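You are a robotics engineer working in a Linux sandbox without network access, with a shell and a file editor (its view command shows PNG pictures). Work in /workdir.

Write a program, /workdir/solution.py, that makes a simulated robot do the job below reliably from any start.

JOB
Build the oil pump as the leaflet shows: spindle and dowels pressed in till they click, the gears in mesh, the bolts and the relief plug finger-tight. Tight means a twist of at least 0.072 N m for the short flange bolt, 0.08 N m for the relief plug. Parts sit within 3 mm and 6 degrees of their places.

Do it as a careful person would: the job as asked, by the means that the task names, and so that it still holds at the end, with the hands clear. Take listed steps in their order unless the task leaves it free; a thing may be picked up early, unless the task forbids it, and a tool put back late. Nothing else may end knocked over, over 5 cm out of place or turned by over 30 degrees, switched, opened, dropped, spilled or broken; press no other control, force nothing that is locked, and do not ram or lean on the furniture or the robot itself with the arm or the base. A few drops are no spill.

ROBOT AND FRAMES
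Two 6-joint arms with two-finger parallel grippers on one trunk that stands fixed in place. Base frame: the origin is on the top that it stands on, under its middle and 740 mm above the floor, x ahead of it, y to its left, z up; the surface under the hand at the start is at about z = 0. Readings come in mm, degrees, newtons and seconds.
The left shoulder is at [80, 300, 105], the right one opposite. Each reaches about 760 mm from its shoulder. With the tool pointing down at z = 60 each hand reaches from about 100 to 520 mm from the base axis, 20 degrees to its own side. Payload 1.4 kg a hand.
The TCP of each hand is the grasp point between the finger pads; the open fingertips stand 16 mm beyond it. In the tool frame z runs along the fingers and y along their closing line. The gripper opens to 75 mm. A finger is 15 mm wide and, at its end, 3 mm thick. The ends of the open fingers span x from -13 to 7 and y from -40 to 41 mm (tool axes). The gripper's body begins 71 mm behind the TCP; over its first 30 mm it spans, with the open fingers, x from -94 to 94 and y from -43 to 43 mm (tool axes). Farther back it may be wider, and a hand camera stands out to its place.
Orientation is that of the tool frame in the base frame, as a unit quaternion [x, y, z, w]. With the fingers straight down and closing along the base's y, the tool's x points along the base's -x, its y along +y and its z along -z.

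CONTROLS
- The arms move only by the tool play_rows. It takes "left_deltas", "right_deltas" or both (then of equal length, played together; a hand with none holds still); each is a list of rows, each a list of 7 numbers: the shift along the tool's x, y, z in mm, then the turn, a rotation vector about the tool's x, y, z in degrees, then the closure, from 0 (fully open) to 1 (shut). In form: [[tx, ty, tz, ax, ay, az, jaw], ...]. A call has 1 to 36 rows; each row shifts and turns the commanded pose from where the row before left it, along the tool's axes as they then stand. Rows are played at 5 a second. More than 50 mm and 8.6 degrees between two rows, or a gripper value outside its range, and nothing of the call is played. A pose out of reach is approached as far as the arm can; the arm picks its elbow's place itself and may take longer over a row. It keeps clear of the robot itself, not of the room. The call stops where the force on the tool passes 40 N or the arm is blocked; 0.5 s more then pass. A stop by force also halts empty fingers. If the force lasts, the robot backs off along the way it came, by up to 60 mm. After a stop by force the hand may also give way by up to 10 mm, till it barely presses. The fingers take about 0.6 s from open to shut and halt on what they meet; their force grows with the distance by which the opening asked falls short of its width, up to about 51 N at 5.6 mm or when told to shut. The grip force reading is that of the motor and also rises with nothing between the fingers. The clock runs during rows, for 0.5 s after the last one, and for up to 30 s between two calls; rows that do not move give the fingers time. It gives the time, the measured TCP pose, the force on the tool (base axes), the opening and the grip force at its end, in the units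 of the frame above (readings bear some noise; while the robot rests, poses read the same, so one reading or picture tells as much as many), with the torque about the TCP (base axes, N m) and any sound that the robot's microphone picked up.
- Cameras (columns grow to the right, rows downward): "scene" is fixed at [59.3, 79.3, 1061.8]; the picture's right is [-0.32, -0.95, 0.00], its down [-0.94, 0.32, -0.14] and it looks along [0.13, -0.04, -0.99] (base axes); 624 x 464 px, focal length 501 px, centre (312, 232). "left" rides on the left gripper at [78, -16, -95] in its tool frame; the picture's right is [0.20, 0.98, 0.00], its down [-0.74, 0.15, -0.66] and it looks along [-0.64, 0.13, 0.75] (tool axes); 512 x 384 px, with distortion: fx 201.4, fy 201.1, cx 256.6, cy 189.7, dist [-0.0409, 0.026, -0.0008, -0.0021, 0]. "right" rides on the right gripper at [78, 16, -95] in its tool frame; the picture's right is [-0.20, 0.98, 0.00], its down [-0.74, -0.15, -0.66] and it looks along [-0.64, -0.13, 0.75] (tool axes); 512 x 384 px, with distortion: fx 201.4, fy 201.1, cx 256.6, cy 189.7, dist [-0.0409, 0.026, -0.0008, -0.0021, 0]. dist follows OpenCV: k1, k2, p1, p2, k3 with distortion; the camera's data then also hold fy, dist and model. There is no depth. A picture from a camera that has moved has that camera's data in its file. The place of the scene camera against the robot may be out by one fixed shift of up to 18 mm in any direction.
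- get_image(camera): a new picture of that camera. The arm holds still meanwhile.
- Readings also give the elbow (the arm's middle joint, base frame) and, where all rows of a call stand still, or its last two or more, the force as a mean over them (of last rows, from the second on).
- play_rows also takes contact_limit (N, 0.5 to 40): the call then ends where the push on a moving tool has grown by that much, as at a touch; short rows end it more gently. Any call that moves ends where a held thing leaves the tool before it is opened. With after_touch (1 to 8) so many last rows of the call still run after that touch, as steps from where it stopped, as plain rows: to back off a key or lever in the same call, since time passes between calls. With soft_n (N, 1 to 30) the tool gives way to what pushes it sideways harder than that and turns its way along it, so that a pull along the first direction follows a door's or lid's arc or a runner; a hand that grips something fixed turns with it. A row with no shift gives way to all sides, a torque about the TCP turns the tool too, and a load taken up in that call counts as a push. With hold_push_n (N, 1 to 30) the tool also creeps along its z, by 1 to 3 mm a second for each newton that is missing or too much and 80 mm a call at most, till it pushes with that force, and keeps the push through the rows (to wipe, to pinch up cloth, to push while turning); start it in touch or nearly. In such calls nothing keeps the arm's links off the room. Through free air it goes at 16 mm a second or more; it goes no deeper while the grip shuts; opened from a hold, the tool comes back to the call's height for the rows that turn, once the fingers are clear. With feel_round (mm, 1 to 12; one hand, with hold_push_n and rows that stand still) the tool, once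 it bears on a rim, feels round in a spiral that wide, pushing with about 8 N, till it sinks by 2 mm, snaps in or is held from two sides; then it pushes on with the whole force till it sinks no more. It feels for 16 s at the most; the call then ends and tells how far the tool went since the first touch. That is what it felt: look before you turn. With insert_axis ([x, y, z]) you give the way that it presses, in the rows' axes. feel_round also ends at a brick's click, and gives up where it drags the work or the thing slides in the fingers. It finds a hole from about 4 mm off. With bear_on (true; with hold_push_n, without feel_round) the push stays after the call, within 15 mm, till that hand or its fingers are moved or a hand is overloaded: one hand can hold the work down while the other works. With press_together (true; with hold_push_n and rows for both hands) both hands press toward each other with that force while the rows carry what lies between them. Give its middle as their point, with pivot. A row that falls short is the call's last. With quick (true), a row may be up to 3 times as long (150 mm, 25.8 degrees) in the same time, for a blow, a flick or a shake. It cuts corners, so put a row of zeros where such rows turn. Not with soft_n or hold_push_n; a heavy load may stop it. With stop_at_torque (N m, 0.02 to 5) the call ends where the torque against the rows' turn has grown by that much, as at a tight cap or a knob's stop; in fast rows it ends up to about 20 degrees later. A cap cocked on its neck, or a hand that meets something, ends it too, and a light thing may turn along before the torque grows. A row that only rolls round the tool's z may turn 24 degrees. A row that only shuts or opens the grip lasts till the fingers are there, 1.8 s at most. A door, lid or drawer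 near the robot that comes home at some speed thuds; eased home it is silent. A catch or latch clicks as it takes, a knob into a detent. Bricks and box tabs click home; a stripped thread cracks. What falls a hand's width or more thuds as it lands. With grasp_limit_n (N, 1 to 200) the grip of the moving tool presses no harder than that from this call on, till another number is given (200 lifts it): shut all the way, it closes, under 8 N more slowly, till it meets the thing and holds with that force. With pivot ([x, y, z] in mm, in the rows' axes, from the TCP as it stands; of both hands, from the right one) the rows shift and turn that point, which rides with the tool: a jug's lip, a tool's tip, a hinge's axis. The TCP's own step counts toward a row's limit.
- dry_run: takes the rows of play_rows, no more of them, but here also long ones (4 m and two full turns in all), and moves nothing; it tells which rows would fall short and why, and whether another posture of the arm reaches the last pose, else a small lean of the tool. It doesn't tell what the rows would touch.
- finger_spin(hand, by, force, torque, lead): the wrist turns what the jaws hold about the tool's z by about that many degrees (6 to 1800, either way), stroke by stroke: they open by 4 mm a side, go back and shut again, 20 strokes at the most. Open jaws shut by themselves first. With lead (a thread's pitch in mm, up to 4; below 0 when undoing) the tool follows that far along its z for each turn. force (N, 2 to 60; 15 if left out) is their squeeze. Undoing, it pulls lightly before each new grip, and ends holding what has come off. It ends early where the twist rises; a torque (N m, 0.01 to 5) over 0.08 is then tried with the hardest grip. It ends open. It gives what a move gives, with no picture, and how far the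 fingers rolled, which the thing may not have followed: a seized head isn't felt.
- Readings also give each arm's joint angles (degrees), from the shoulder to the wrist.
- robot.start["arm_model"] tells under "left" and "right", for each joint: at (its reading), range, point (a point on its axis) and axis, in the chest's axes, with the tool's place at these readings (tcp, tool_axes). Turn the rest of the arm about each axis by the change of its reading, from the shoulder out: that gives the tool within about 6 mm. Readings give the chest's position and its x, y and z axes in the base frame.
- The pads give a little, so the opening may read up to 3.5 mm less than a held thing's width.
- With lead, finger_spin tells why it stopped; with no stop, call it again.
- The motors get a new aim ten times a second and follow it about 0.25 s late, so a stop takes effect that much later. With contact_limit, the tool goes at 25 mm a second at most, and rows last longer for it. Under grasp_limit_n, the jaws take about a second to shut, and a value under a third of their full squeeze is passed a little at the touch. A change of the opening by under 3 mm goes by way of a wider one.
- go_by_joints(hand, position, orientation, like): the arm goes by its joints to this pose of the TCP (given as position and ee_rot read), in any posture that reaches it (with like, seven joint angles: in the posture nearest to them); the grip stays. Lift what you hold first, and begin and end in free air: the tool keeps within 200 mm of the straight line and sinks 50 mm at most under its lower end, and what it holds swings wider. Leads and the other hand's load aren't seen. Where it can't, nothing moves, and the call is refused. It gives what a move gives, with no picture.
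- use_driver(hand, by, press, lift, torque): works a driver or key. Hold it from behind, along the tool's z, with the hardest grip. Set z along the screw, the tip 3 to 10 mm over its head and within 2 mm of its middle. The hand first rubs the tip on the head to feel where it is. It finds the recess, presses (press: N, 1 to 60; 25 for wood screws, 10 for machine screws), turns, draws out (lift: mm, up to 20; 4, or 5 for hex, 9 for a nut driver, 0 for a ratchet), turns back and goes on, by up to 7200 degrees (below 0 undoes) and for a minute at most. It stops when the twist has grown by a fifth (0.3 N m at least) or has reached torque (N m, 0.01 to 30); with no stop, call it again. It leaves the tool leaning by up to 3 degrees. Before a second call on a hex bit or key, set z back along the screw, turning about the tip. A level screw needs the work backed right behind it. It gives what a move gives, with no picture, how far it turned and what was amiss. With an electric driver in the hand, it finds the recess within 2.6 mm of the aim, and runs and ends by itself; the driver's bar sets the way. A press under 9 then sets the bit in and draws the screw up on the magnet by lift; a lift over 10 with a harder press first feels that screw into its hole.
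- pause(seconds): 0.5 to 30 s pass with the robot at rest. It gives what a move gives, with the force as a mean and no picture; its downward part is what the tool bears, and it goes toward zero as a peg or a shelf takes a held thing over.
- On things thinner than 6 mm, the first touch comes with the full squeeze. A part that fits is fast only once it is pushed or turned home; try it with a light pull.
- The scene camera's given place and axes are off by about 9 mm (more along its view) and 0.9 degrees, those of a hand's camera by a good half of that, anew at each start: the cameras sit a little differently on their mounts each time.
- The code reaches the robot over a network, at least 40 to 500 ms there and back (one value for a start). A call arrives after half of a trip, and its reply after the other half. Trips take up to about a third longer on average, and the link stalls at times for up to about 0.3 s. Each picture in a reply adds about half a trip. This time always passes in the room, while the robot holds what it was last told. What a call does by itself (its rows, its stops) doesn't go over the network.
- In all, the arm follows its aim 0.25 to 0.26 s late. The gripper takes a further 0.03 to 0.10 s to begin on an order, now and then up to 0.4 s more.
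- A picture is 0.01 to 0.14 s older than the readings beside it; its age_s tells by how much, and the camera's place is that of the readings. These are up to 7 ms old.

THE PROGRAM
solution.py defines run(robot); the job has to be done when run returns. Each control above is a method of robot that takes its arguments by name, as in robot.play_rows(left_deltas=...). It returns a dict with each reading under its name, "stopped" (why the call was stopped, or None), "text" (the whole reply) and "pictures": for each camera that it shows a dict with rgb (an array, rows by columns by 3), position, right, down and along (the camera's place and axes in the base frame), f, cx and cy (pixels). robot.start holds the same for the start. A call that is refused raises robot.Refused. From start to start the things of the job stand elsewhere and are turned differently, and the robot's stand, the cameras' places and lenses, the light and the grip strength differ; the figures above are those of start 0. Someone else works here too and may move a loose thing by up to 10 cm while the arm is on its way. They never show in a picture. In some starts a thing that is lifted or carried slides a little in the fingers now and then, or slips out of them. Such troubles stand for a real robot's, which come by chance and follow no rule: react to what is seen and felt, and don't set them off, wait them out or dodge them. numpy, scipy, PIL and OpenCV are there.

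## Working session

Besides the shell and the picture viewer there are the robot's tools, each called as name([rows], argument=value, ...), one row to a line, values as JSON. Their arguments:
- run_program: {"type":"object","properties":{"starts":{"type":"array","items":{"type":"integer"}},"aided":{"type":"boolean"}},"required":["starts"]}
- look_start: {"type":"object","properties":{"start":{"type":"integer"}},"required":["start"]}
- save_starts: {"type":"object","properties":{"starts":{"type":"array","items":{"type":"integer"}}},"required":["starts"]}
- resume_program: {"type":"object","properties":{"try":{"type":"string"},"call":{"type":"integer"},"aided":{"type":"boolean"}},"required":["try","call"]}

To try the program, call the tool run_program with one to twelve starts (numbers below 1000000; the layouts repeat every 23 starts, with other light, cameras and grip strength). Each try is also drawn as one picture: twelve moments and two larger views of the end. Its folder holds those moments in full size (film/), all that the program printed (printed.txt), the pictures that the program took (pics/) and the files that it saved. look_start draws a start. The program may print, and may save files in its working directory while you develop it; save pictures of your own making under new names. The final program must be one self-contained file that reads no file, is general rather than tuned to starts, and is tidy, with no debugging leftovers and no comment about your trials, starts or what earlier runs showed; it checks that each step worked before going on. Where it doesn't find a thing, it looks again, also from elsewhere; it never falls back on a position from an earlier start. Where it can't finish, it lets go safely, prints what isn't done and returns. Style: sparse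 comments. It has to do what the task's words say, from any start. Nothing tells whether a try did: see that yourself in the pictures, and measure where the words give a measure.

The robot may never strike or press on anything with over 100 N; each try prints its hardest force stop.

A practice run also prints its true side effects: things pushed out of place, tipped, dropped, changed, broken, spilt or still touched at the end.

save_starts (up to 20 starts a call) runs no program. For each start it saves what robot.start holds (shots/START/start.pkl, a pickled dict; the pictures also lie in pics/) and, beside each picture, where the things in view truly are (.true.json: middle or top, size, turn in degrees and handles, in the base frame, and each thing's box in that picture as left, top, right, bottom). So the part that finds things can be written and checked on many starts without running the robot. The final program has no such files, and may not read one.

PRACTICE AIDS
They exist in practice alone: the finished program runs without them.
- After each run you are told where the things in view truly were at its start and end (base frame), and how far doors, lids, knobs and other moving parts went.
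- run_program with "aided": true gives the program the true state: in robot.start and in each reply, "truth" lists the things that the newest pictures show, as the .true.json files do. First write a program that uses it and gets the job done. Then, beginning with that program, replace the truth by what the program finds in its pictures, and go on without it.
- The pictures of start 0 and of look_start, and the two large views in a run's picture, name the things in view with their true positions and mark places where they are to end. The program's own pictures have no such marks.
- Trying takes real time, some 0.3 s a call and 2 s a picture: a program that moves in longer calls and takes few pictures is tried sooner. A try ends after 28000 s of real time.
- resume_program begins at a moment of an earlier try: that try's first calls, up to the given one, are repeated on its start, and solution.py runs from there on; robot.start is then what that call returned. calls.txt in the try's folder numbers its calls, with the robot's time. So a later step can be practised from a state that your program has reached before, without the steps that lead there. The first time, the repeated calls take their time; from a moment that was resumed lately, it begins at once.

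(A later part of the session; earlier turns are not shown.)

run_program(starts=[3,4,5,6,7,8,9,10,11,14,15,16], aided=true)

```text
start 3: the program ran to its end; ended at 1156 s after 581 calls; force stops 0; side effects: none; picture: runs/024_start3/film.png
truly, at the start (base frame, mm): oil pump body middle [333.0, 272.0, 25.0], turned -96.0 degrees; idler gear middle [308.0, 613.0, 10.0], turned 39.0 degrees; drive gear middle [157.0, 245.0, 28.0], turned 124.0 degrees; pump cover middle [388.0, -76.0, 8.0], turned -52.0 degrees; dowel middle [141.0, 431.0, 12.0], turned -168.0 degrees; dowel middle [422.0, 527.0, 12.0], turned 110.0 degrees; short flange bolt middle [346.0, 140.0, 18.0], turned 30.0 degrees; short flange bolt middle [106.0, -18.0, 18.0], turned -101.0 degrees; short flange bolt middle [214.0, 315.0, 18.0], turned 14.0 degrees; short flange bolt middle [63.0, 134.0, 18.0], turned -9.0 degrees; relief plug middle [97.0, 47.0, 18.0], turned -164.0 degrees; pump parts holder middle [270.0, 480.0, 7.0], turned -90.0 degrees; leaflet middle [619.0, 146.0, 133.0], turned -95.0 degrees; short bolt holder middle [265.0, 10.0, 11.0], turned -90.0 degrees
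truly, at the end (base frame, mm): oil pump body middle [330.0, 274.0, 25.0], turned -98.0 degrees; drive gear middle [331.0, 278.0, 32.0], turned 13.0 degrees; pump cover middle [333.0, 293.0, 42.0], turned -98.0 degrees; relief plunger middle [322.0, 216.0, 17.0], turned 93.0 degrees; short flange bolt middle [319.0, 335.0, 42.0], turned -114.0 degrees; short flange bolt middle [359.0, 329.0, 42.0], turned 54.0 degrees; short flange bolt middle [308.0, 258.0, 42.0], turned -6.0 degrees; short flange bolt middle [347.0, 252.0, 42.0], turned 65.0 degrees; relief plug middle [322.0, 216.0, 45.0], turned -97.0 degrees; pump parts holder middle [270.0, 480.0, 7.0], turned -90.0 degrees; shell holder middle [190.0, -860.0, 12.0], turned -90.0 degrees
dowel: it is no longer where it was
bolt: no hand can take it where it is
The pump is built.

start 4: the program ran to its end; ended at 1065 s after 587 calls; force stops 0; side effects: none; picture: runs/024_start4/film.png
truly, at the start (base frame, mm): oil pump body middle [297.0, -167.0, 25.0], turned -96.0 degrees; idler gear middle [164.0, -57.0, 10.0], turned 153.0 degrees; drive gear middle [417.0, 137.0, 28.0], turned -143.0 degrees; pump cover middle [396.0, -354.0, 8.0], turned 94.0 degrees; relief plunger middle [193.0, -125.0, 9.0], turned -46.0 degrees; idler spindle middle [227.0, -63.0, 20.0], turned 130.0 degrees; dowel middle [117.0, 108.0, 12.0], turned -70.0 degrees; short flange bolt middle [469.0, -191.0, 18.0], turned 162.0 degrees; short flange bolt middle [456.0, -81.0, 18.0], turned 95.0 degrees; short flange bolt middle [363.0, -241.0, 18.0], turned -93.0 degrees; short flange bolt middle [281.0, -40.0, 18.0], turned 13.0 degrees; relief plug middle [468.0, -386.0, 18.0], turned 73.0 degrees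; short bolt holder middle [265.0, -390.0, 11.0], turned -90.0 degrees; leaflet middle [620.0, -155.0, 133.0], turned -90.0 degrees; pump parts holder middle [270.0, 80.0, 7.0], turned -90.0 degrees; red bench bin middle [690.0, 330.0, 38.0], turned -88.0 degrees
truly, at the end (base frame, mm): oil pump body middle [294.0, -165.0, 25.0], turned -103.0 degrees; idler gear middle [302.0, -131.0, 24.0], turned 147.0 degrees; drive gear middle [295.0, -162.0, 32.0], turned -113.0 degrees; pump cover middle [298.0, -146.0, 42.0], turned -103.0 degrees; relief plunger middle [281.0, -222.0, 17.0], turned 111.0 degrees; idler spindle middle [302.0, -131.0, 23.0], turned 48.0 degrees; dowel middle [309.0, -103.0, 35.0], turned 162.0 degrees; short flange bolt middle [309.0, -189.0, 42.0], turned 147.0 degrees; short flange bolt middle [270.0, -180.0, 42.0], turned 91.0 degrees; short flange bolt middle [327.0, -113.0, 42.0], turned -122.0 degrees; short flange bolt middle [288.0, -104.0, 42.0], turned 1.0 degrees; relief plug middle [281.0, -222.0, 45.0], turned -84.0 degrees; short bolt holder middle [265.0, -390.0, 11.0], turned -90.0 degrees; pump parts holder middle [270.0, 80.0, 7.0], turned -90.0 degrees
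cover: the fingers missed it
The pump is built.

start 5: the program ran to its end; ended at 1847 s after 899 calls; force stops 0; side effects: none; picture: runs/024_start5/film.png
truly, at the start (base frame, mm): oil pump body middle [236.0, 33.0, 25.0], turned 92.0 degrees; idler gear middle [305.0, 160.0, 10.0], turned 65.0 degrees; drive gear middle [358.0, 375.0, 28.0], turned -9.0 degrees; pump cover middle [340.0, -43.0, 8.0], turned -94.0 degrees; relief plunger middle [303.0, 75.0, 9.0], turned 176.0 degrees; idler spindle middle [72.0, 176.0, 6.0], turned 8.0 degrees; dowel middle [382.0, 129.0, 12.0], turned 101.0 degrees; dowel middle [175.0, 104.0, 12.0], turned -99.0 degrees; short flange bolt middle [80.0, -163.0, 18.0], turned 122.0 degrees; short flange bolt middle [252.0, -344.0, 18.0], turned -80.0 degrees; short flange bolt middle [364.0, -157.0, 18.0], turned 121.0 degrees; short flange bolt middle [177.0, -90.0, 18.0], turned -112.0 degrees; relief plug middle [155.0, 45.0, 18.0], turned -15.0 degrees; pump parts holder middle [270.0, 280.0, 7.0], turned -90.0 degrees; short bolt holder middle [265.0, -190.0, 11.0], turned -90.0 degrees; leaflet middle [621.0, -53.0, 133.0], turned -77.0 degrees
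truly, at the end (base frame, mm): oil pump body middle [237.0, 34.0, 25.0], turned 86.0 degrees; drive gear middle [237.0, 31.0, 32.0], turned 116.0 degrees; pump cover middle [236.0, 14.0, 42.0], turned 86.0 degrees; relief plunger middle [241.0, 92.0, 17.0], turned -157.0 degrees; dowel middle [239.0, 59.0, 35.0], turned -121.0 degrees; dowel middle [234.0, -30.0, 35.0], turned 18.0 degrees; short flange bolt middle [259.0, 52.0, 42.0], turned -168.0 degrees; short flange bolt middle [219.0, 54.0, 42.0], turned 1.0 degrees; short flange bolt middle [214.0, -24.0, 42.0], turned 178.0 degrees; short flange bolt middle [254.0, -26.0, 42.0], turned -47.0 degrees; relief plug middle [241.0, 92.0, 45.0], turned 7.0 degrees; pump parts holder middle [270.0, 280.0, 7.0], turned -90.0 degrees; short bolt holder middle [265.0, -190.0, 11.0], turned -90.0 degrees
spindle: the right hand has to come another way
spindle: the left hand has to come another way
spindle: the right hand has to come another way
spindle: no hand can take it where it is
spindle: the left hand has to come another way
spindle: no hand can take it where it is
spindle: no hand can take it where it is
spindle: no hand can take it where it is
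spindle: no hand can take it where it is
bolt: the right hand has to come another way
The pump is built.

start 6: the program ran to its end; ended at 1965 s after 1138 calls; force stops 0; side effects: none; picture: runs/024_start6/film.png
truly, at the start (base frame, mm): oil pump body middle [153.0, -89.0, 25.0], turned -110.0 degrees; idler gear middle [375.0, 134.0, 10.0], turned -93.0 degrees; drive gear middle [290.0, 302.0, 28.0], turned -161.0 degrees; pump cover middle [398.0, -292.0, 8.0], turned 103.0 degrees; relief plunger middle [419.0, 47.0, 9.0], turned -142.0 degrees; idler spindle middle [346.0, 1.0, 20.0], turned 173.0 degrees; dowel middle [400.0, 190.0, 12.0], turned -99.0 degrees; short flange bolt middle [366.0, -41.0, 18.0], turned 179.0 degrees; short flange bolt middle [338.0, 47.0, 18.0], turned -48.0 degrees; short flange bolt middle [328.0, -121.0, 18.0], turned 96.0 degrees; short flange bolt middle [332.0, -181.0, 18.0], turned -168.0 degrees; relief plug middle [157.0, -237.0, 18.0], turned -12.0 degrees; short bolt holder middle [265.0, -290.0, 11.0], turned -90.0 degrees; pump parts holder middle [270.0, 180.0, 7.0], turned -90.0 degrees; leaflet middle [587.0, -99.0, 133.0], turned -90.0 degrees; red bench bin middle [690.0, 430.0, 38.0], turned -88.0 degrees
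truly, at the end (base frame, mm): oil pump body middle [153.0, -87.0, 25.0], turned -112.0 degrees; drive gear middle [154.0, -84.0, 32.0], turned 37.0 degrees; pump cover middle [160.0, -69.0, 42.0], turned -112.0 degrees; short flange bolt middle [156.0, -25.0, 42.0], turned -139.0 degrees; short flange bolt middle [164.0, -113.0, 42.0], turned -49.0 degrees; short flange bolt middle [193.0, -40.0, 42.0], turned 79.0 degrees; short flange bolt middle [127.0, -98.0, 42.0], turned -139.0 degrees; relief plug middle [157.0, -237.0, 18.0], turned -12.0 degrees; short bolt holder middle [265.0, -290.0, 11.0], turned -90.0 degrees; pump parts holder middle [270.0, 180.0, 7.0], turned -90.0 degrees
dowel: the left hand has to come another way
dowel: the left hand has to come another way
dowel: the left hand has to come another way
dowel: the left hand has to come another way
dowel: the left hand has to come another way
dowel: the left hand has to come another way
dowel: the left hand has to come another way
dowel: the left hand has to come another way
dowel: the left hand has to come another way
cover: the fingers missed it
bolt: no hand can take it where it is
plunger: it isn't in its place
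plunger: the plunger isn't to be seen
plunger: the plunger isn't to be seen
plunger: the plunger isn't to be seen
plunger: the plunger isn't to be seen
plunger: the plunger isn't to be seen
plunger: the plunger isn't to be seen
plunger: the plunger isn't to be seen
Stopped: gave up on the plunger
Not fitted: plunger, relief plug

start 7: the program ran to its end; ended at 1249 s after 728 calls; force stops 0; side effects: none; picture: runs/024_start7/film.png
truly, at the start (base frame, mm): oil pump body middle [361.0, -79.0, 25.0], turned 25.0 degrees; idler gear middle [368.0, 30.0, 10.0], turned 110.0 degrees; drive gear middle [214.0, -35.0, 28.0], turned 107.0 degrees; pump cover middle [437.0, -374.0, 8.0], turned -155.0 degrees; relief plunger middle [210.0, -125.0, 9.0], turned 59.0 degrees; idler spindle middle [256.0, -104.0, 20.0], turned -134.0 degrees; dowel middle [412.0, 101.0, 12.0], turned -52.0 degrees; dowel middle [173.0, -131.0, 12.0], turned 119.0 degrees; short flange bolt middle [454.0, -217.0, 18.0], turned -179.0 degrees; short flange bolt middle [88.0, -168.0, 18.0], turned 172.0 degrees; short flange bolt middle [260.0, -477.0, 18.0], turned 137.0 degrees; short flange bolt middle [243.0, -206.0, 18.0], turned 168.0 degrees; relief plug middle [392.0, -222.0, 18.0], turned 29.0 degrees; short bolt holder middle [265.0, -340.0, 11.0], turned -90.0 degrees; pump parts holder middle [270.0, 130.0, 7.0], turned -90.0 degrees; leaflet middle [604.0, -57.0, 133.0], turned -97.0 degrees
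truly, at the end (base frame, mm): oil pump body middle [349.0, -84.0, 25.0], turned 19.0 degrees; drive gear middle [347.0, -85.0, 32.0], turned 11.0 degrees; pump cover middle [331.0, -90.0, 42.0], turned 19.0 degrees; relief plunger middle [405.0, -65.0, 17.0], turned -44.0 degrees; short flange bolt middle [374.0, -96.0, 42.0], turned 151.0 degrees; short flange bolt middle [361.0, -59.0, 42.0], turned 112.0 degrees; short flange bolt middle [288.0, -83.0, 42.0], turned -139.0 degrees; short flange bolt middle [300.0, -121.0, 42.0], turned -90.0 degrees; relief plug middle [405.0, -65.0, 45.0], turned 128.0 degrees; short bolt holder middle [265.0, -340.0, 11.0], turned -90.0 degrees; pump parts holder middle [270.0, 130.0, 7.0], turned -90.0 degrees
drive gear: it is no longer where it was
cover: it doesn't go in
cover: it doesn't go in
cover: it doesn't go in
The pump is built.

start 8: the program ran to its end; ended at 1167 s after 661 calls; force stops 0; side effects: none; picture: runs/024_start8/film.png
truly, at the start (base frame, mm): oil pump body middle [263.0, -104.0, 25.0], turned 127.0 degrees; idler gear middle [411.0, 166.0, 10.0], turned 111.0 degrees; drive gear middle [341.0, 255.0, 28.0], turned 106.0 degrees; pump cover middle [339.0, -278.0, 8.0], turned 150.0 degrees; relief plunger middle [367.0, -12.0, 9.0], turned 6.0 degrees; idler spindle middle [152.0, -1.0, 20.0], turned 107.0 degrees; dowel middle [200.0, 237.0, 12.0], turned 99.0 degrees; dowel middle [287.0, 55.0, 12.0], turned -172.0 degrees; short flange bolt middle [337.0, -407.0, 18.0], turned 119.0 degrees; short flange bolt middle [176.0, -213.0, 18.0], turned -83.0 degrees; short flange bolt middle [222.0, -223.0, 18.0], turned -52.0 degrees; short flange bolt middle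 [294.0, -360.0, 18.0], turned 149.0 degrees; relief plug middle [116.0, -194.0, 18.0], turned -130.0 degrees; short bolt holder middle [215.0, -340.0, 11.0], turned -90.0 degrees; leaflet middle [578.0, -117.0, 133.0], turned -77.0 degrees; pump parts holder middle [220.0, 130.0, 7.0], turned -90.0 degrees
truly, at the end (base frame, mm): oil pump body middle [262.0, -102.0, 25.0], turned 125.0 degrees; drive gear middle [264.0, -105.0, 32.0], turned -114.0 degrees; pump cover middle [273.0, -118.0, 42.0], turned 125.0 degrees; relief plunger middle [228.0, -54.0, 17.0], turned 36.0 degrees; dowel middle [248.0, -81.0, 35.0], turned -109.0 degrees; dowel middle [299.0, -154.0, 35.0], turned -52.0 degrees; short flange bolt middle [267.0, -74.0, 42.0], turned -136.0 degrees; short flange bolt middle [312.0, -138.0, 42.0], turned 51.0 degrees; short flange bolt middle [235.0, -97.0, 42.0], turned 49.0 degrees; short flange bolt middle [279.0, -161.0, 42.0], turned -142.0 degrees; relief plug middle [229.0, -54.0, 45.0], turned 134.0 degrees; short bolt holder middle [215.0, -340.0, 11.0], turned -90.0 degrees; pump parts holder middle [220.0, 130.0, 7.0], turned -90.0 degrees
bolt: it is no longer where it was
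relief plug: it is no longer where it was
The pump is built.

start 9: the program ran to its end; ended at 1316 s after 730 calls; force stops 0; side effects: none; picture: runs/024_start9/film.png
truly, at the start (base frame, mm): oil pump body middle [233.0, 122.0, 25.0], turned 0.0 degrees; idler gear middle [366.0, 226.0, 10.0], turned 46.0 degrees; drive gear middle [111.0, 167.0, 28.0], turned 0.0 degrees; pump cover middle [365.0, -11.0, 8.0], turned 86.0 degrees; relief plunger middle [437.0, 218.0, 9.0], turned 126.0 degrees; idler spindle middle [123.0, 375.0, 20.0], turned -154.0 degrees; dowel middle [376.0, 149.0, 12.0], turned -98.0 degrees; dowel middle [195.0, 200.0, 12.0], turned -103.0 degrees; short flange bolt middle [192.0, 23.0, 18.0], turned 26.0 degrees; short flange bolt middle [164.0, -186.0, 18.0], turned 118.0 degrees; short flange bolt middle [419.0, 162.0, 18.0], turned -102.0 degrees; short flange bolt middle [74.0, -113.0, 18.0], turned -81.0 degrees; relief plug middle [446.0, 43.0, 18.0], turned -78.0 degrees; pump parts holder middle [270.0, 380.0, 7.0], turned -90.0 degrees; short bolt holder middle [265.0, -90.0, 11.0], turned -90.0 degrees; leaflet middle [625.0, 85.0, 133.0], turned -80.0 degrees
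truly, at the end (base frame, mm): oil pump body middle [235.0, 115.0, 25.0], turned -11.0 degrees; drive gear middle [231.0, 116.0, 32.0], turned 149.0 degrees; pump cover middle [216.0, 119.0, 42.0], turned -11.0 degrees; relief plunger middle [293.0, 104.0, 17.0], turned 150.0 degrees; dowel middle [260.0, 110.0, 35.0], turned 37.0 degrees; dowel middle [173.0, 127.0, 35.0], turned -148.0 degrees; short flange bolt middle [258.0, 131.0, 42.0], turned -159.0 degrees; short flange bolt middle [251.0, 92.0, 42.0], turned 89.0 degrees; short flange bolt middle [182.0, 146.0, 42.0], turned -107.0 degrees; short flange bolt middle [174.0, 107.0, 42.0], turned 70.0 degrees; relief plug middle [293.0, 104.0, 45.0], turned -150.0 degrees; pump parts holder middle [270.0, 380.0, 7.0], turned -90.0 degrees; short bolt holder middle [265.0, -90.0, 11.0], turned -90.0 degrees
spindle: the left hand has to come another way
spindle: the left hand has to come another way
spindle: the left hand has to come another way
spindle: the left hand has to come another way
spindle: the left hand has to come another way
spindle: the left hand has to come another way
spindle: the left hand has to come another way
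spindle: the left hand has to come another way
spindle: the left hand doesn't get to its place
spindle: the left hand has to come another way
spindle: the left hand has to come another way
spindle: the left hand has to come another way
spindle: the left hand has to come another way
spindle: the left hand has to come another way
spindle: the left hand has to come another way
spindle: the left hand has to come another way
spindle: the left hand has to come another way
spindle: the left hand has to come another way
spindle: the left hand has to come another way
relief plug: the fingers missed it
The pump is built.

start 10: the program ran to its end; ended at 990 s after 544 calls; force stops 0; side effects: none; picture: runs/024_start10/film.png
truly, at the start (base frame, mm): oil pump body middle [281.0, -3.0, 25.0], turned -149.0 degrees; idler gear middle [115.0, 158.0, 10.0], turned -5.0 degrees; drive gear middle [446.0, 184.0, 28.0], turned 78.0 degrees; pump cover middle [440.0, -274.0, 8.0], turned 1.0 degrees; relief plunger middle [396.0, 24.0, 9.0], turned -112.0 degrees; idler spindle middle [141.0, 103.0, 20.0], turned 162.0 degrees; dowel middle [363.0, 155.0, 12.0], turned -27.0 degrees; dowel middle [440.0, 332.0, 12.0], turned 142.0 degrees; short flange bolt middle [150.0, -116.0, 18.0], turned 32.0 degrees; short flange bolt middle [399.0, -115.0, 18.0], turned 84.0 degrees; short flange bolt middle [107.0, -182.0, 18.0], turned 84.0 degrees; short flange bolt middle [463.0, -159.0, 18.0], turned -78.0 degrees; relief plug middle [64.0, -50.0, 18.0], turned 66.0 degrees; pump parts holder middle [270.0, 280.0, 7.0], turned -90.0 degrees; short bolt holder middle [265.0, -190.0, 11.0], turned -90.0 degrees; leaflet middle [609.0, 87.0, 133.0],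 turned -95.0 degrees
truly, at the end (base frame, mm): oil pump body middle [283.0, -3.0, 25.0], turned -149.0 degrees; drive gear middle [286.0, -1.0, 32.0], turned -78.0 degrees; pump cover middle [300.0, 7.0, 42.0], turned -149.0 degrees; relief plunger middle [396.0, 24.0, 9.0], turned -112.0 degrees; dowel middle [338.0, 30.0, 35.0], turned 95.0 degrees; dowel middle [261.0, -15.0, 35.0], turned 6.0 degrees; short flange bolt middle [323.0, 44.0, 42.0], turned 86.0 degrees; short flange bolt middle [276.0, -30.0, 42.0], turned 116.0 degrees; short flange bolt middle [343.0, 10.0, 42.0], turned 135.0 degrees; short flange bolt middle [487.0, -81.0, 7.0], turned -116.0 degrees; relief plug middle [64.0, -50.0, 18.0], turned 66.0 degrees; pump parts holder middle [270.0, 280.0, 7.0], turned -90.0 degrees; short bolt holder middle [265.0, -190.0, 11.0], turned -90.0 degrees
bolt: it slipped from the fingers
bolt: no hand can take it where it is
bolt: no hand can take it where it is
bolt: no hand can take it where it is
bolt: no hand can take it where it is
bolt: no hand can take it where it is
bolt: no hand can take it where it is
bolt: no hand can take it where it is
Stopped: gave up on the bolt
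Not fitted: bolt, plunger, relief plug

start 11: the program ran to its end; ended at 1123 s after 679 calls; force stops 0; side effects: none; picture: runs/024_start11/film.png
truly, at the start (base frame, mm): oil pump body middle [319.0, 165.0, 25.0], turned -91.0 degrees; idler gear middle [418.0, 53.0, 10.0], turned -131.0 degrees; drive gear middle [95.0, 426.0, 28.0], turned 176.0 degrees; pump cover middle [349.0, -213.0, 8.0], turned -167.0 degrees; relief plunger middle [266.0, 27.0, 9.0], turned -178.0 degrees; idler spindle middle [346.0, 330.0, 20.0], turned 171.0 degrees; dowel middle [233.0, 232.0, 12.0], turned -149.0 degrees; dowel middle [223.0, 167.0, 12.0], turned 107.0 degrees; short flange bolt middle [441.0, -31.0, 18.0], turned 125.0 degrees; short flange bolt middle [343.0, -50.0, 18.0], turned 62.0 degrees; short flange bolt middle [187.0, 172.0, 18.0], turned -44.0 degrees; short flange bolt middle [195.0, 69.0, 18.0], turned -152.0 degrees; relief plug middle [190.0, 4.0, 18.0], turned -14.0 degrees; pump parts holder middle [220.0, 330.0, 7.0], turned -90.0 degrees; leaflet middle [580.0, 162.0, 133.0], turned -88.0 degrees; short bolt holder middle [215.0, -140.0, 11.0], turned -90.0 degrees
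truly, at the end (base frame, mm): oil pump body middle [319.0, 166.0, 25.0], turned -91.0 degrees; idler gear middle [418.0, 53.0, 10.0], turned -131.0 degrees; drive gear middle [95.0, 426.0, 28.0], turned 176.0 degrees; pump cover middle [349.0, -213.0, 8.0], turned -167.0 degrees; relief plunger middle [266.0, 27.0, 9.0], turned -178.0 degrees; idler spindle middle [322.0, 201.0, 30.0], turned 142.0 degrees; dowel middle [320.0, 230.0, 35.0], turned 61.0 degrees; dowel middle [319.0, 141.0, 35.0], turned -11.0 degrees; short flange bolt middle [441.0, -31.0, 18.0], turned 125.0 degrees; short flange bolt middle [343.0, -50.0, 18.0], turned 62.0 degrees; short flange bolt middle [187.0, 172.0, 18.0], turned -44.0 degrees; short flange bolt middle [195.0, 69.0, 18.0], turned -152.0 degrees; relief plug middle [190.0, 4.0, 18.0], turned -14.0 degrees; pump parts holder middle [220.0, 330.0, 7.0], turned -90.0 degrees; short bolt holder middle [215.0, -140.0, 11.0], turned -90.0 degrees
spindle: the fingers missed it
spindle: it slipped from the fingers
spindle: stopped in row 1 (left hand): the held thing left the tool; the commanded pose is now the measured one
spindle: no hand can take it where it is
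spindle: the spindle isn't to be seen
spindle: no hand can take it where it is
spindle: the spindle isn't to be seen
spindle: the spindle isn't to be seen
Stopped: gave up on the spindle
Not fitted: spindle, idler gear, drive gear, cover, bolt, bolt, bolt, bolt, plunger, relief plug

start 14: the program ran to its end; ended at 446 s after 294 calls; force stops 0; side effects: none; picture: runs/024_start14/film.png
truly, at the start (base frame, mm): oil pump body middle [232.0, 103.0, 25.0], turned -4.0 degrees; idler gear middle [465.0, 517.0, 10.0], turned -65.0 degrees; drive gear middle [360.0, 337.0, 28.0], turned 73.0 degrees; pump cover middle [471.0, -48.0, 8.0], turned 164.0 degrees; relief plunger middle [167.0, 200.0, 9.0], turned 179.0 degrees; idler spindle middle [355.0, 123.0, 20.0], turned 93.0 degrees; dowel middle [130.0, 198.0, 12.0], turned 37.0 degrees; dowel middle [407.0, 269.0, 12.0], turned 10.0 degrees; short flange bolt middle [403.0, 225.0, 18.0], turned -97.0 degrees; short flange bolt middle [438.0, -162.0, 18.0], turned 179.0 degrees; short flange bolt middle [315.0, 0.0, 18.0], turned 17.0 degrees; short flange bolt middle [365.0, -151.0, 18.0], turned 166.0 degrees; relief plug middle [119.0, 67.0, 18.0], turned -61.0 degrees; leaflet middle [539.0, 242.0, 133.0], turned -93.0 degrees; pump parts holder middle [270.0, 380.0, 7.0], turned -90.0 degrees; short bolt holder middle [265.0, -90.0, 11.0], turned -90.0 degrees
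truly, at the end (base frame, mm): oil pump body middle [233.0, 103.0, 25.0], turned -4.0 degrees; idler gear middle [198.0, 106.0, 24.0], turned 47.0 degrees; drive gear middle [229.0, 103.0, 32.0], turned -175.0 degrees; pump cover middle [471.0, -48.0, 8.0], turned 164.0 degrees; relief plunger middle [167.0, 200.0, 9.0], turned 179.0 degrees; idler spindle middle [197.0, 105.0, 23.0], turned -71.0 degrees; dowel middle [257.0, 101.0, 35.0], turned 167.0 degrees; dowel middle [169.0, 107.0, 35.0], turned -8.0 degrees; short flange bolt middle [403.0, 225.0, 18.0], turned -97.0 degrees; short flange bolt middle [438.0, -162.0, 18.0], turned 179.0 degrees; short flange bolt middle [315.0, 0.0, 18.0], turned 17.0 degrees; relief plug middle [119.0, 67.0, 18.0], turned -61.0 degrees; pump parts holder middle [270.0, 380.0, 7.0], turned -90.0 degrees; short bolt holder middle [265.0, -90.0, 11.0], turned -90.0 degrees
cover: no hand can take it where it is
cover: no hand can take it where it is
cover: no hand can take it where it is
cover: no hand can take it where it is
cover: no hand can take it where it is
cover: no hand can take it where it is
cover: no hand can take it where it is
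cover: no hand can take it where it is
Stopped: gave up on the cover
Not fitted: cover, bolt, bolt, bolt, bolt, plunger, relief plug

start 15: the program ran to its end; ended at 1657 s after 834 calls; force stops 0; side effects: none; picture: runs/024_start15/film.png
truly, at the start (base frame, mm): oil pump body middle [368.0, 199.0, 25.0], turned -2.0 degrees; idler gear middle [216.0, 208.0, 10.0], turned 29.0 degrees; drive gear middle [408.0, 291.0, 28.0], turned -157.0 degrees; pump cover middle [165.0, 101.0, 8.0], turned -30.0 degrees; relief plunger middle [222.0, 516.0, 9.0], turned -130.0 degrees; idler spindle middle [391.0, 380.0, 20.0], turned 147.0 degrees; dowel middle [143.0, 239.0, 12.0], turned -179.0 degrees; short flange bolt middle [409.0, -173.0, 18.0], turned -54.0 degrees; short flange bolt middle [320.0, 79.0, 18.0], turned 167.0 degrees; short flange bolt middle [441.0, 67.0, 18.0], turned -134.0 degrees; short flange bolt middle [267.0, 128.0, 18.0], turned 100.0 degrees; relief plug middle [257.0, -205.0, 18.0], turned -18.0 degrees; pump parts holder middle [270.0, 380.0, 7.0], turned -90.0 degrees; short bolt holder middle [265.0, -90.0, 11.0], turned -90.0 degrees; leaflet middle [612.0, 89.0, 133.0], turned -101.0 degrees; red bench bin middle [690.0, 630.0, 38.0], turned -88.0 degrees
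truly, at the end (base frame, mm): oil pump body middle [370.0, 200.0, 25.0], turned -11.0 degrees; drive gear middle [367.0, 200.0, 32.0], turned -61.0 degrees; pump cover middle [351.0, 204.0, 42.0], turned -11.0 degrees; relief plunger middle [428.0, 188.0, 17.0], turned 172.0 degrees; dowel middle [307.0, 212.0, 35.0], turned 38.0 degrees; dowel middle [395.0, 195.0, 35.0], turned -64.0 degrees; short flange bolt middle [385.0, 177.0, 42.0], turned -10.0 degrees; short flange bolt middle [309.0, 191.0, 42.0], turned -157.0 degrees; short flange bolt middle [393.0, 216.0, 42.0], turned -168.0 degrees; short flange bolt middle [317.0, 231.0, 42.0], turned 151.0 degrees; relief plug middle [428.0, 189.0, 45.0], turned -37.0 degrees; pump parts holder middle [270.0, 380.0, 7.0], turned -90.0 degrees; short bolt holder middle [265.0, -90.0, 11.0], turned -90.0 degrees
dowel: the left hand has to come another way
spindle: it doesn't click home
relief plug: it doesn't go in
relief plug: it doesn't go in
relief plug: it doesn't go in
relief plug: it doesn't go in
relief plug: it doesn't go in
The pump is built.

start 16: the program ran to its end; ended at 1188 s after 588 calls; force stops 0; side effects: none; picture: runs/024_start16/film.png
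truly, at the start (base frame, mm): oil pump body middle [294.0, 177.0, 25.0], turned -31.0 degrees; idler gear middle [497.0, 559.0, 10.0], turned -119.0 degrees; drive gear middle [452.0, 146.0, 28.0], turned -76.0 degrees; pump cover middle [297.0, -178.0, 8.0], turned -146.0 degrees; relief plunger middle [422.0, 95.0, 9.0], turned -45.0 degrees; idler spindle middle [578.0, 288.0, 20.0], turned 29.0 degrees; dowel middle [311.0, 269.0, 12.0], turned -10.0 degrees; dowel middle [473.0, 225.0, 12.0], turned 13.0 degrees; short flange bolt middle [422.0, 197.0, 18.0], turned 155.0 degrees; short flange bolt middle [325.0, 395.0, 18.0], turned 112.0 degrees; short flange bolt middle [123.0, 82.0, 18.0], turned -116.0 degrees; short flange bolt middle [329.0, 7.0, 18.0], turned 10.0 degrees; relief plug middle [483.0, 84.0, 18.0], turned 93.0 degrees; pump parts holder middle [530.0, 361.0, 7.0], turned -135.0 degrees; leaflet middle [572.0, -15.0, 133.0], turned -134.0 degrees; short bolt holder middle [194.0, 32.0, 11.0], turned -135.0 degrees
truly, at the end (base frame, mm): oil pump body middle [297.0, 179.0, 25.0], turned -36.0 degrees; drive gear middle [294.0, 181.0, 32.0], turned -27.0 degrees; pump cover middle [281.0, 190.0, 42.0], turned -36.0 degrees; relief plunger middle [344.0, 145.0, 17.0], turned -77.0 degrees; dowel middle [317.0, 165.0, 35.0], turned -135.0 degrees; dowel middle [245.0, 216.0, 36.0], turned -150.0 degrees; short flange bolt middle [261.0, 229.0, 42.0], turned -135.0 degrees; short flange bolt middle [238.0, 197.0, 42.0], turned -155.0 degrees; short flange bolt middle [301.0, 151.0, 42.0], turned -160.0 degrees; short flange bolt middle [324.0, 184.0, 42.0], turned -15.0 degrees; relief plug middle [344.0, 145.0, 45.0], turned 77.0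 degrees; grey bench bin middle [28.0, -735.0, 38.0], turned -139.0 degrees; pump parts holder middle [530.0, 361.0, 7.0], turned -135.0 degrees
The pump is built.
```

```bash
cd /workdir
cat /tmp/mock_all.txt; ls runs/024_start3 | head -30
```

```text
calls.txt
film
film.png
looks.pkl
out.txt
pics
printed.txt
solution.py
state_0_50
state_10_498
state_11_530
state_1_79
state_2_126
state_3_154
state_4_183
state_5_213
state_6_246
state_7_306
state_8_371
state_9_429
```

```bash
cd /workdir && awk '/=== STEP 2/,0' runs/024_start11/out.txt | head -120 | cut -c1-260
```

```text
=== STEP 2 spindle call 105
> fit spindle 0
> pick_up spindle
 . choose_grasp spindle [spindle<711.7 -139.8 0.0 y12.2 t0.0>] -> [[162.04 right <699.1 -142.6 38.7 y-167.8 t46.0> <18.9 0.0 36.1 y-180.0 t46.0>] ] (0.8s)
  107 164s L35 tip 159.2 483.3 158.8 y-3 miss 5.8 -0.2 0.0 F 0 0 1 M-0.03 w18.3/0 ## None ['left hand out of reach, approached as far as the arm can: row 33 (row 33: joint 4 at its end (1 is at the shoulder); short by 4.0 mm and 3.0 degrees)'] 
  109 170s R26 tip 663.9 -150.5 77.0 y-168 miss -0.2 -0.3 1.0 F -3 -1 0 M-0.01 w31.8/0 
  111 PIC right 
 . locate  spindle<711.7 -139.8 0.0 y12.2 t0.0> -> <687.3 -137.9 0.0 y46.5 t0.0> (0.1s)
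 . choose_grasp spindle [spindle<687.3 -137.9 0.0 y46.5 t0.0>] -> [[145.14 right <675.2 -141.5 39.1 y-163.5 t44.0> <18.1 0.0 36.9 y141.2 t44.0>] ] (0.7s)
  113 172s R3 tip 644.2 -150.0 71.3 y-163 miss 0.4 0.9 -4.7 F 0 1 0 M0.02 w31.8/0 
  115 175s R13 tip 689.1 -138.9 32.2 y-163 miss 1.8 -0.9 3.2 F -2 -0 0 M-0.05 w31.8/0 
  116 178s R9 tip 687.8 -139.1 26.2 y-164 miss 0.5 -1.1 -2.8 F -0 0 -1 M0.01 w31.8/0 
  117 180s R9 tip 686.9 -139.0 28.1 y-164 miss -0.4 -1.1 -0.9 F 1 -1 -0 M0.04 w31.8/0 
  118 181s R1 tip 686.6 -138.5 28.0 y-164 miss -0.7 -0.6 -1.0 F 0 0 -0 M-0.03 w0.0/39 
  119 182s R2 tip 685.5 -139.3 24.7 y-164 miss -1.0 -0.7 -3.2 F 1 1 -0 M0.04 w0.0/39 
  120 183s R1 tip 686.0 -139.2 28.4 y-164 miss -0.6 -0.7 0.5 F 0 0 0 M0.02 w32.1/0 
! pick_up spindle TROUBLE the fingers missed it
! fit spindle 0 TROUBLE the fingers missed it
PRINT spindle: the fingers missed it
  121 185s R9 tip 666.9 -144.8 72.2 y-164 miss -1.2 -0.4 -3.8 F 4 2 1 M0.00 w32.1/0 
> fit spindle 1
> pick_up spindle
  123 188s R8 tip 489.8 -136.4 106.6 y179 miss 0.5 -0.2 -2.4 F 1 0 2 M0.01 w75.0/0 
  124 PIC right 
  126 190s R4 tip 494.2 -185.5 109.1 y-165 miss -1.4 1.9 0.1 F -1 -0 -1 M0.00 w75.0/0 
  127 PIC right 
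  129 191s R4 tip 513.8 -233.4 106.1 y-150 miss -1.2 2.0 -2.9 F -2 0 -1 M0.02 w75.0/0 
  130 PIC right 
 . find_again spindle [  ] -> None (1.9s)
  132 199s R27 tip 167.2 -483.6 157.0 y0 miss 1.0 0.1 -0.4 F 0 1 -0 M-0.04 w75.0/0 
  134 207s L31 tip 156.3 516.3 243.6 y127 miss -0.9 -0.7 -2.9 F -0 0 0 M-0.02 w75.0/0 
  135 PIC left 
  136 209s L1 tip 156.6 516.6 244.4 y127 miss -0.6 -0.4 -2.1 F -0 -1 -1 M0.01 w10.2/0 
  138 211s L9 tip 338.0 479.0 166.6 y82 miss 0.4 0.5 -2.4 F -2 -0 -0 M0.04 w10.2/0 
  139 PIC left 
  141 218s L26 tip 318.0 300.7 187.0 y-100 miss -0.7 0.9 -1.6 F 0 -0 -1 M0.02 w10.2/0 
  142 PIC left 
  144 221s L8 tip 258.6 73.4 205.0 y-126 miss -0.7 0.3 -3.7 F 1 0 -0 M0.06 w10.2/0 
  145 PIC left 
  147 223s L4 tip 254.4 33.2 185.3 y-117 miss 0.3 -0.5 -1.2 F -1 -0 -1 M0.05 w75.0/0 
  148 PIC left 
  149 224s L1 tip 253.9 32.5 185.0 y-117 miss -0.2 -1.3 -1.4 F -0 -0 0 M0.02 w9.9/0 
  151 226s L6 tip 376.3 124.8 186.3 y-81 miss -2.2 1.4 -2.1 F -1 -0 -1 M0.01 w9.9/0 
  152 PIC left 
  154 230s L10 tip 365.6 455.3 191.5 y-15 miss -2.2 -0.0 -3.4 F -0 -1 -1 M0.00 w9.9/0 
  155 PIC left 
  157 233s L9 tip 137.1 493.4 162.8 y21 miss -0.6 0.4 -0.8 F -0 0 1 M0.01 w9.9/0 
  158 PIC left 
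  160 235s L7 tip 153.8 482.2 156.0 y-0 miss 0.3 -1.3 -2.7 F 0 1 -0 M0.01 w9.9/0 
  161 236s R1 tip 166.7 -483.4 156.9 y0 miss 0.5 0.3 -0.5 F 1 2 -0 M-0.05 w9.9/0 
  163 248s R36 tip 320.2 -499.7 207.3 y-80 miss -0.9 -0.7 -0.3 F -1 0 -1 M-0.01 w9.9/0 
  164 PIC right 
  166 254s R25 tip 294.8 -301.9 183.0 y105 miss 0.2 0.4 -0.1 F 0 -1 -0 M-0.03 w9.9/0 
  167 PIC right 
  169 257s R8 tip 269.7 -89.2 202.5 y120 miss -1.2 1.6 1.1 F 0 0 0 M0.04 w9.9/0 
  170 PIC right 
  172 259s R5 tip 258.5 -64.4 178.7 y115 miss 0.3 -0.2 1.4 F 1 -0 1 M0.02 w74.4/0 
  173 PIC right 
  174 261s R1 tip 257.1 -64.0 177.9 y115 miss -1.1 0.2 0.6 F 0 -0 0 M0.01 w10.2/0 
  176 263s R6 tip 352.2 -150.4 170.2 y86 miss -1.4 0.6 1.0 F -2 -0 -1 M-0.03 w10.2/0 
  177 PIC right 
  179 266s R10 tip 352.3 -429.9 166.9 y18 miss -1.4 0.2 -4.0 F -0 0 0 M0.03 w10.2/0 
  180 PIC right 
  182 268s R7 tip 166.5 -484.9 157.7 y0 miss 0.3 -1.2 0.4 F -1 0 0 M0.00 w10.2/0 
 . find_again spindle [     ] -> None (21.2s)
 . choose_grasp spindle [spindle<357.7 322.7 0.0 y5.0 t0.0>] -> [[11.41 left <358.3 320.8 45.0 y-70.0 t0.0> <-2.0 0.0 45.0 y-75.0 t0.0>] ] (0.2s)
  184 293s L11 tip 357.3 322.5 76.8 y-70 miss -0.4 -0.2 0.8 F -3 -0 0 M-0.03 w32.1/0 
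  186 PIC left 
 . locate  spindle<357.7 322.7 0.0 y5.0 t0.0> -> <356.9 322.0 0.0 y7.3 t0.0> (0.0s)
 . choose_grasp spindle [spindle<356.9 322.0 0.0 y7.3 t0.0>] -> [[9.21 left <357.6 320.2 45.0 y-67.7 t0.0> <-2.0 0.0 45.0 y-75.0 t0.0>] ] (0.1s)
  188 294s L3 tip 357.2 323.1 74.5 y-68 miss 0.3 1.0 -1.5 F 0 1 -1 M-0.01 w32.1/0 
  190 297s L12 tip 357.1 322.5 27.7 y-68 miss 0.2 0.4 -1.3 F -0 -0 1 M0.02 w32.1/0 
  191 298s L1 tip 357.1 322.2 27.7 y-68 miss 0.2 0.2 -1.3 F 0 0 1 M-0.01 w10.5/50 
  192 300s L8 tip 356.9 321.6 100.7 y-68 miss -0.2 -0.6 -3.0 F 0 -0 -0 M0.01 w10.5/50 spindle(345,329 z73..113 y171 t0)
 . pick_up spindle -> left (36.1s)
  194 303s L6 tip 398.7 168.4 101.3 y-96 miss -1.3 -0.4 -2.4 F -1 0 -1 M-0.02 w10.5/49 spindle(389,177 z74..114 y142 t0)
  196 PIC left 
 . locate hold(-1.8 0.0 43.7 s0.1 y-75.0) pump body<329.1 178.4 0.0 y-91.5 t0.0> -> <328.8 179.0 -0.5 y-91.2 t0.0> (0.2s)
 . measure_load hold(-1.8 0.0 43.7 s0.1 y-75.0) -> hold(-2.2 0.0 43.3 s0.2 y-75.0) (0.1s)
  198 305s L4 tip 331.1 192.0 101.3 y-96 miss 1.9 -2.4 -1.9 F 2 -1 1 M-0.01 w10.5/50 spindle(321,199 z74..114 y142 t0)
  200 307s L7 tip 330.4 193.0 50.9 y-96 miss 1.1 -1.5 0.6 F -0 0 1 M0.00 w0.0/39 spindle(322,201 z9..51 y141 t6)
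! fit spindle 1 TROUBLE it slipped from the fingers
PRINT spindle: it slipped from the fingers
  201 308s L2 tip 330.0 192.1 51.0 y-96 miss -0.3 -1.0 0.1 F 1 0 1 M0.01 w0.0/38 ## stopped in row 1 (left hand): the held thing left the tool; the commanded pose is now the measured one ['stopped in row 1 (left hand): the held thing left the tool; the command
PRINT spindle: stopped in row 1 (left hand): the held thing left the tool; the commanded pose is now the measured one
  202 309s L2 tip 330.1 192.2 50.9 y-96 miss 0.0 0.1 -0.1 F 0 0 1 M-0.03 w0.0/39 
  203 310s L1 tip 330.1 192.2 50.9 y-96 miss 0.0 0.1 -0.1 F 0 -0 -0 M0.00 w14.1/0 spindle(322,201 z10..51 y142 t6)
  204 312s L7 tip 330.0 192.4 75.4 y-96 miss -0.1 0.2 -0.6 F 0 1 1 M-0.01 w14.1/0 
> fit spindle 3
> pick_up spindle
  206 317s L25 tip 344.9 243.9 106.4 y74 miss -0.6 2.1 -2.6 F -1 0 -1 M-0.02 w74.7/0 
  207 PIC left 
  209 321s L13 tip 282.6 211.7 108.1 y158 miss 1.7 0.8 -0.9 F 1 -0 0 M0.01 w74.7/0 
  210 PIC left 
  212 324s L13 tip 305.8 146.5 107.7 y-117 miss -0.1 2.7 -1.3 F -0 -0 -0 M-0.05 w74.7/0 
  213 PIC left 
 . find_again spindle [  ] -> None (4.6s)
  215 334s L18 tip 169.3 516.5 242.5 y125 miss -2.4 -0.0 -0.4 F 0 -0 0 M-0.02 w74.7/0 
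  216 PIC left 
  217 335s L1 tip 169.5 516.1 242.5 y125 miss -2.1 -0.4 -0.4 F 0 1 0 M-0.03 w10.8/0 
  219 338s L9 tip 329.3 484.5 188.6 y82 miss -3.3 -0.0 -0.9 F 0 0 -0 M-0.03 w10.8/0 
  220 PIC left 
  222 344s L25 tip 323.4 313.5 162.4 y-98 miss 0.8 1.8 -1.1 F -0 -2 -1 M0.00 w10.8/0 
  223 PIC left 
  225 347s L8 tip 248.9 95.0 198.4 y-114 miss 0.5 1.4 -1.1 F 1 -1 0 M0.00 w10.8/0 
  226 PIC left 
  228 349s L4 tip 233.2 55.6 181.4 y-108 miss 1.0 0.6 -0.5 F -0 -0 1 M0.01 w75.0/0 
  229 PIC left 
  230 350s L1 tip 233.2 55.3 180.6 y-108 miss 1.0 0.3 -1.3 F 1 -1 -0 M0.00 w9.9/0 
  232 352s L6 tip 379.1 132.7 177.2 y-91 miss 0.0 3.0 -1.2 F -2 -0 -1 M0.02 w9.9/0 
  233 PIC left 
  235 356s L11 tip 362.8 439.9 188.3 y-13 miss -1.0 1.3 -3.7 F -0 0 0 M0.02 w9.9/0 
  236 PIC left 
  238 358s L8 tip 153.5 482.3 157.5 y0 miss -0.0 -1.2 -1.1 F 0 -0 1 M0.00 w9.9/0 
  240 369s R36 tip 351.2 -488.1 191.4 y-73 miss -0.9 -1.9 -0.5 F 1 0 0 M-0.02 w10.2/0 
  241 370s R1 tip 351.2 -488.1 191.4 y-73 miss -0.9 -1.9 -0.5 F 0 -0 0 M0.00 w10.2/0 
  242 PIC right 
  244 376s R26 tip 323.9 -313.2 199.0 y101 miss -0.5 -1.1 -0.3 F 0 1 0 M-0.01 w10.2/0 
  245 PIC right 
  247 379s R8 tip 271.7 -108.8 198.4 y117 miss 0.9 -1.5 0.4 F 1 -1 -0 M0.01 w10.2/0 
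```

```bash
cd /workdir && cat /tmp/o0 /tmp/o1; ps aux | grep t5 | head -3; ls runs/024_start11/pics | head -5; grep -h -c "" runs/024_start*/out.txt | tr '\n' ' '; for s in 3 4 5 6 7 8 9 10 11 14 15 16; do echo $s $(grep THINGS runs/024_start$s/out.txt | sed 's/.*MISSING//'); done
```

```text
24 L1 s6 s5 dowR0 =8; dowR0 =8; c13 spiL0 =11; idlL0 =2; driR0 =-1; covR0 =0; c32 c32 bolR0 =32/180; c30 c29 bolR0 =29/180; c36 c36 bolR0 =36/180; c31 c29 bolR0 =29/180; pluR0 =8; c28 c25 relR0 =25/180; sim 742 cpu 50
26 L3 s6 s7 dowL0 =8; dowL0 =8; spiL0 =9; idlL0 =-1; driL0 =-1; c12 covL10 =-1; c30 c29 bolL0 =29/180; c36 c35 bolL0 =35/180; c29 c29 bolL0 =29/180; c39 c35 bolL0 =35/180; c12 pluL0 =8; c54 c51 relL0 =36/180; sim 717 cpu 80
28 L5 s7 s6 dowR0 =8; c16 c15 dowL0 =14; c349 c346 spiR120 >(129,-20) c146 c144 spiL-46 >(110,99) spiL0 =9; idlL0 =-1; driL0 =0; c102 c100 covR0 >(389,-20) covR0 =0; c33 c33 bolL0 =33/180; c32 c31 bolR0 =31/180; c32 c30 bolR0 =30/180; c38 c36 bolR0 =36/180; pluR0 =8; c26 c25 relL0 =25/180; sim 904 cpu 443
30 L7 s7 s6 dowR0 =8; c27 c25 dowL0 =25; spiR0 =9; idlR0 =1; driR0 =-1; c100 c100 covR0 >(149,-20) covR0 =0; c31 c31 bolR0 =31/180; c32 c32 bolR0 =32/180; c31 c29 bolR0 =29/180; c39 c36 bolR0 =36/180; pluR0 =9; c45 c44 relR0 =44/180; sim 782 cpu 59
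32 L9 s7 s7 dowL0 =8; dowL0 =8; c24 c21 spiL0 =9; idlL0 =-1; driL0 =-1; covR0 =3; c34 c34 bolR0 =34/180; c31 c29 bolL0 =29/180; c33 c32 bolL0 =32/180; c61 c61 bolL0 =29/180; pluL0 =8; c28 c27 relL0 =25/180; sim 744 cpu 72
34 L11 s8 s6 dowL0 =8; dowL0 =8; spiL0 =9; idlL0 =-1; driL0 =-1; c47 c43 covR20 =15; c30 c29 bolL0 =29/180; c34 c33 bolL0 =33/180; c29 c29 bolL0 =29/180; c103 c101 bolR0 >(109,-80) c40 c37 bolL0 =36/180; pluL0 =8; c34 c34 relL0 =34/180; sim 787 cpu 57
36 L13 s7 s7 dowL0 =8; dowL0 =8; spiL0 =9; idlL0 =1; driL0 =-1; covL0 =0; c31 c30 bolL0 =30/180; c30 c29 bolL0 =29/180; c30 c29 bolL0 =29/180; c75 c73 bolL0 =72/60; pluL0 =8; c79 c77 relR0 =77/60; sim 807 cpu 39
38 L15 s6 s7 c38 c34 dowL0 =8; c160 c156 dowL-30 >(109,-79) dowL0 =8; spiL0 =9; idlL0 =1; driL0 =-1; covL0 =0; c35 c35 bolL0 =35/180; c29 c29 bolL0 =29/180; c31 c29 bolL0 =29/180; c102 c100 bolR0 >(109,-80) c31 c30 bolL0 =30/180; pluL0 =8; c101 c100 relR0 >(109,-80) c27 c27 relL0 =26/180; sim 838 cpu 86
40 L17 s6 s7 dowL0 =9; c17 c13 dowL0 =9; spiL0 =9; idlL0 =0; driL0 =1; covR0 =0; c34 c33 bolR0 =33/180; c48 c48 bolL0 =48/180; c30 c29 bolR0 =29/180; c82 c81 bolR0 =81/60; c12 pluL0 =9; c102 c100 relR0 >(109,-80) c100 c97 relL0 =97/60; sim 888 cpu 76
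25 L2 s6 s7 c13 dowL0 =8; c32 c28 dowL-10 =16; spiL0 =9; idlL0 =-1; driL0 =0; covL0 =0; c34 c33 bolL0 =33/180; c29 c29 bolL0 =29/180; c38 c36 bolL0 =36/180; c47 c44 bolL0 =29/180; pluL0 =8; c27 c27 relL0 =25/180; sim 709 cpu 51
27 L4 s6 s8 dowL0 =10; c44 c43 dowL-20 =23; spiR0 =9; idlR0 =-1; c23 c20 driL20 =0; covR0 =0; c29 c29 bolR0 =29/180; c38 c36 bolR0 =36/180; c31 c30 bolR0 =29/180; c34 c33 bolR0 =33/180; pluR0 =8; c35 c35 relR0 =35/180; sim 764 cpu 171
29 L6 s7 s6 dowL0 =8; dowL0 =10; spiL0 =9; idlL0 =-1; driL0 =0; covR0 =0; c29 c29 bolR0 =29/180; c34 c33 bolR0 =33/180; c32 c30 bolL0 =30/180; c32 c29 bolR0 =29/180; pluR0 =8; c39 c35 relR0 =25/180; sim 768 cpu 350
31 L8 s8 s7 dowR0 =8; c16 c14 dowL0 =14; spiR0 =9; c19 c17 idlL0 =17; driL0 =5; covR0 =0; c35 c35 bolR0 =35/180; c29 c29 bolR0 =29/180; c38 c36 bolR0 =36/180; c31 c29 bolR0 =29/180; pluR0 =8; c29 c26 relR0 =25/180; sim 781 cpu 50
33 L10 s7 s8 dowL0 =8; dowL0 =8; spiL0 =9; idlL0 =-1; driL0 =-1; c103 c100 covR0 >(149,79) covL0 =0; c31 c30 bolL0 =30/180; c33 c32 bolR0 =30/180; c56 c52 bolL1 =33/180; c34 c30 bolR0 =30/180; pluL0 =8; c74 c71 relL0 =38/180; sim 826 cpu 65
35 L12 s6 s6 dowR0 =8; c12 dowR0 =8; c12 spiR0 =10; idlR0 =1; c25 c23 driL20 =3; covR0 =0; c32 c32 bolR0 =32/180; c29 c29 bolR0 =29/180; c29 c29 bolR0 =29/180; c48 c47 bolR-1 =33/180; c25 c22 pluR-1 =8; c28 c27 relR0 =27/180; sim 731 cpu 60
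  OUT OF REACH [38.73 29.65 70.19 90.08  0.58 -7.95]
37 L14 s7 s6 dowL0 =8; dowL0 =8; spiL0 =9; idlL0 =-1; driL0 =-1; c152 c149 covR12 >(129,-100) covR0 =1; c38 c36 bolL0 =36/180; c34 c30 bolL0 =29/180; c102 c100 bolR0 >(109,-80) c35 c32 bolL0 =32/180; c102 c100 bolR0 >(109,-80) c33 c29 bolL0 =29/180; pluL0 =8; c28 c25 relL0 =25/180; sim 865 cpu 65
39 L16 s7 s7 dowL0 =8; dowL0 =8; c18 c14 spiL0 =10; idlL0 =1; driL0 =-1; c122 c118 covR0 >(209,-160) c15 c13 covL0 =2; c32 c32 bolL0 =32/180; c29 c29 bolL0 =29/180; c30 c29 bolL0 =29/180; c33 c32 bolL0 =32/180; pluL0 =8; c30 c26 relL0 =25/180; sim 760 cpu 63
41 L18 s7 s7 dowL0 =8; dowR0 =8; spiL0 =9; idlL0 =-1; driL0 =-1; covR0 =0; c33 c32 bolL0 =32/180; c30 c30 bolL0 =30/180; c31 c29 bolR0 =29/180; c35 c32 bolR0 =32/180; c26 c22 pluL0 =8; c30 c27 relR0 =27/180; sim 814 cpu 55
43 L20 s6 s8 dowL0 =8; c37 c37 dowL0 =37; spiR0 =9; c14 c13 idlL0 =13; c15 c14 driL0 =14; covR0 =0; c31 c31 bolR0 =31/180; c54 c54 bolR0 =54/180; c85 c82 bolL0 =82/60; c40 c36 bolR0 =36/180; pluR0 =8; c44 c43 relR0 =43/180; sim 840 cpu 44
45 L22 s5 s6 dowR0 =8; c19 c17 dowL0 =17; spiR0 =9; c24 c21 idlL20 =1; c18 c17 driL-10 =7; covR0 =0; c36 c35 bolR0 =35/180; c30 c29 bolR0 =29/180; c36 c35 bolR0 =35/180; c33 c29 bolR0 =29/180; pluL0 =9; c27 c25 relR0 =25/180; sim 796 cpu 43
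agent     6124  0.0  0.1   5260  4172 ?        S    19:00   0:00 /bin/sh tools/par t5.py range(24,46)
agent     6549  0.0  0.0   4320  2648 ?        S    20:23   0:00 grep t5
000_left.json
000_left.png
000_right.json
000_right.png
000_scene.json
618 551 341 980 643 645 643 930 1106 826 704 882 3 ['dowel']
4 []
5 []
6 []
7 []
8 ['bolt']
9 []
10 []
11 []
14 ['parts holder']
15 []
16 []
```

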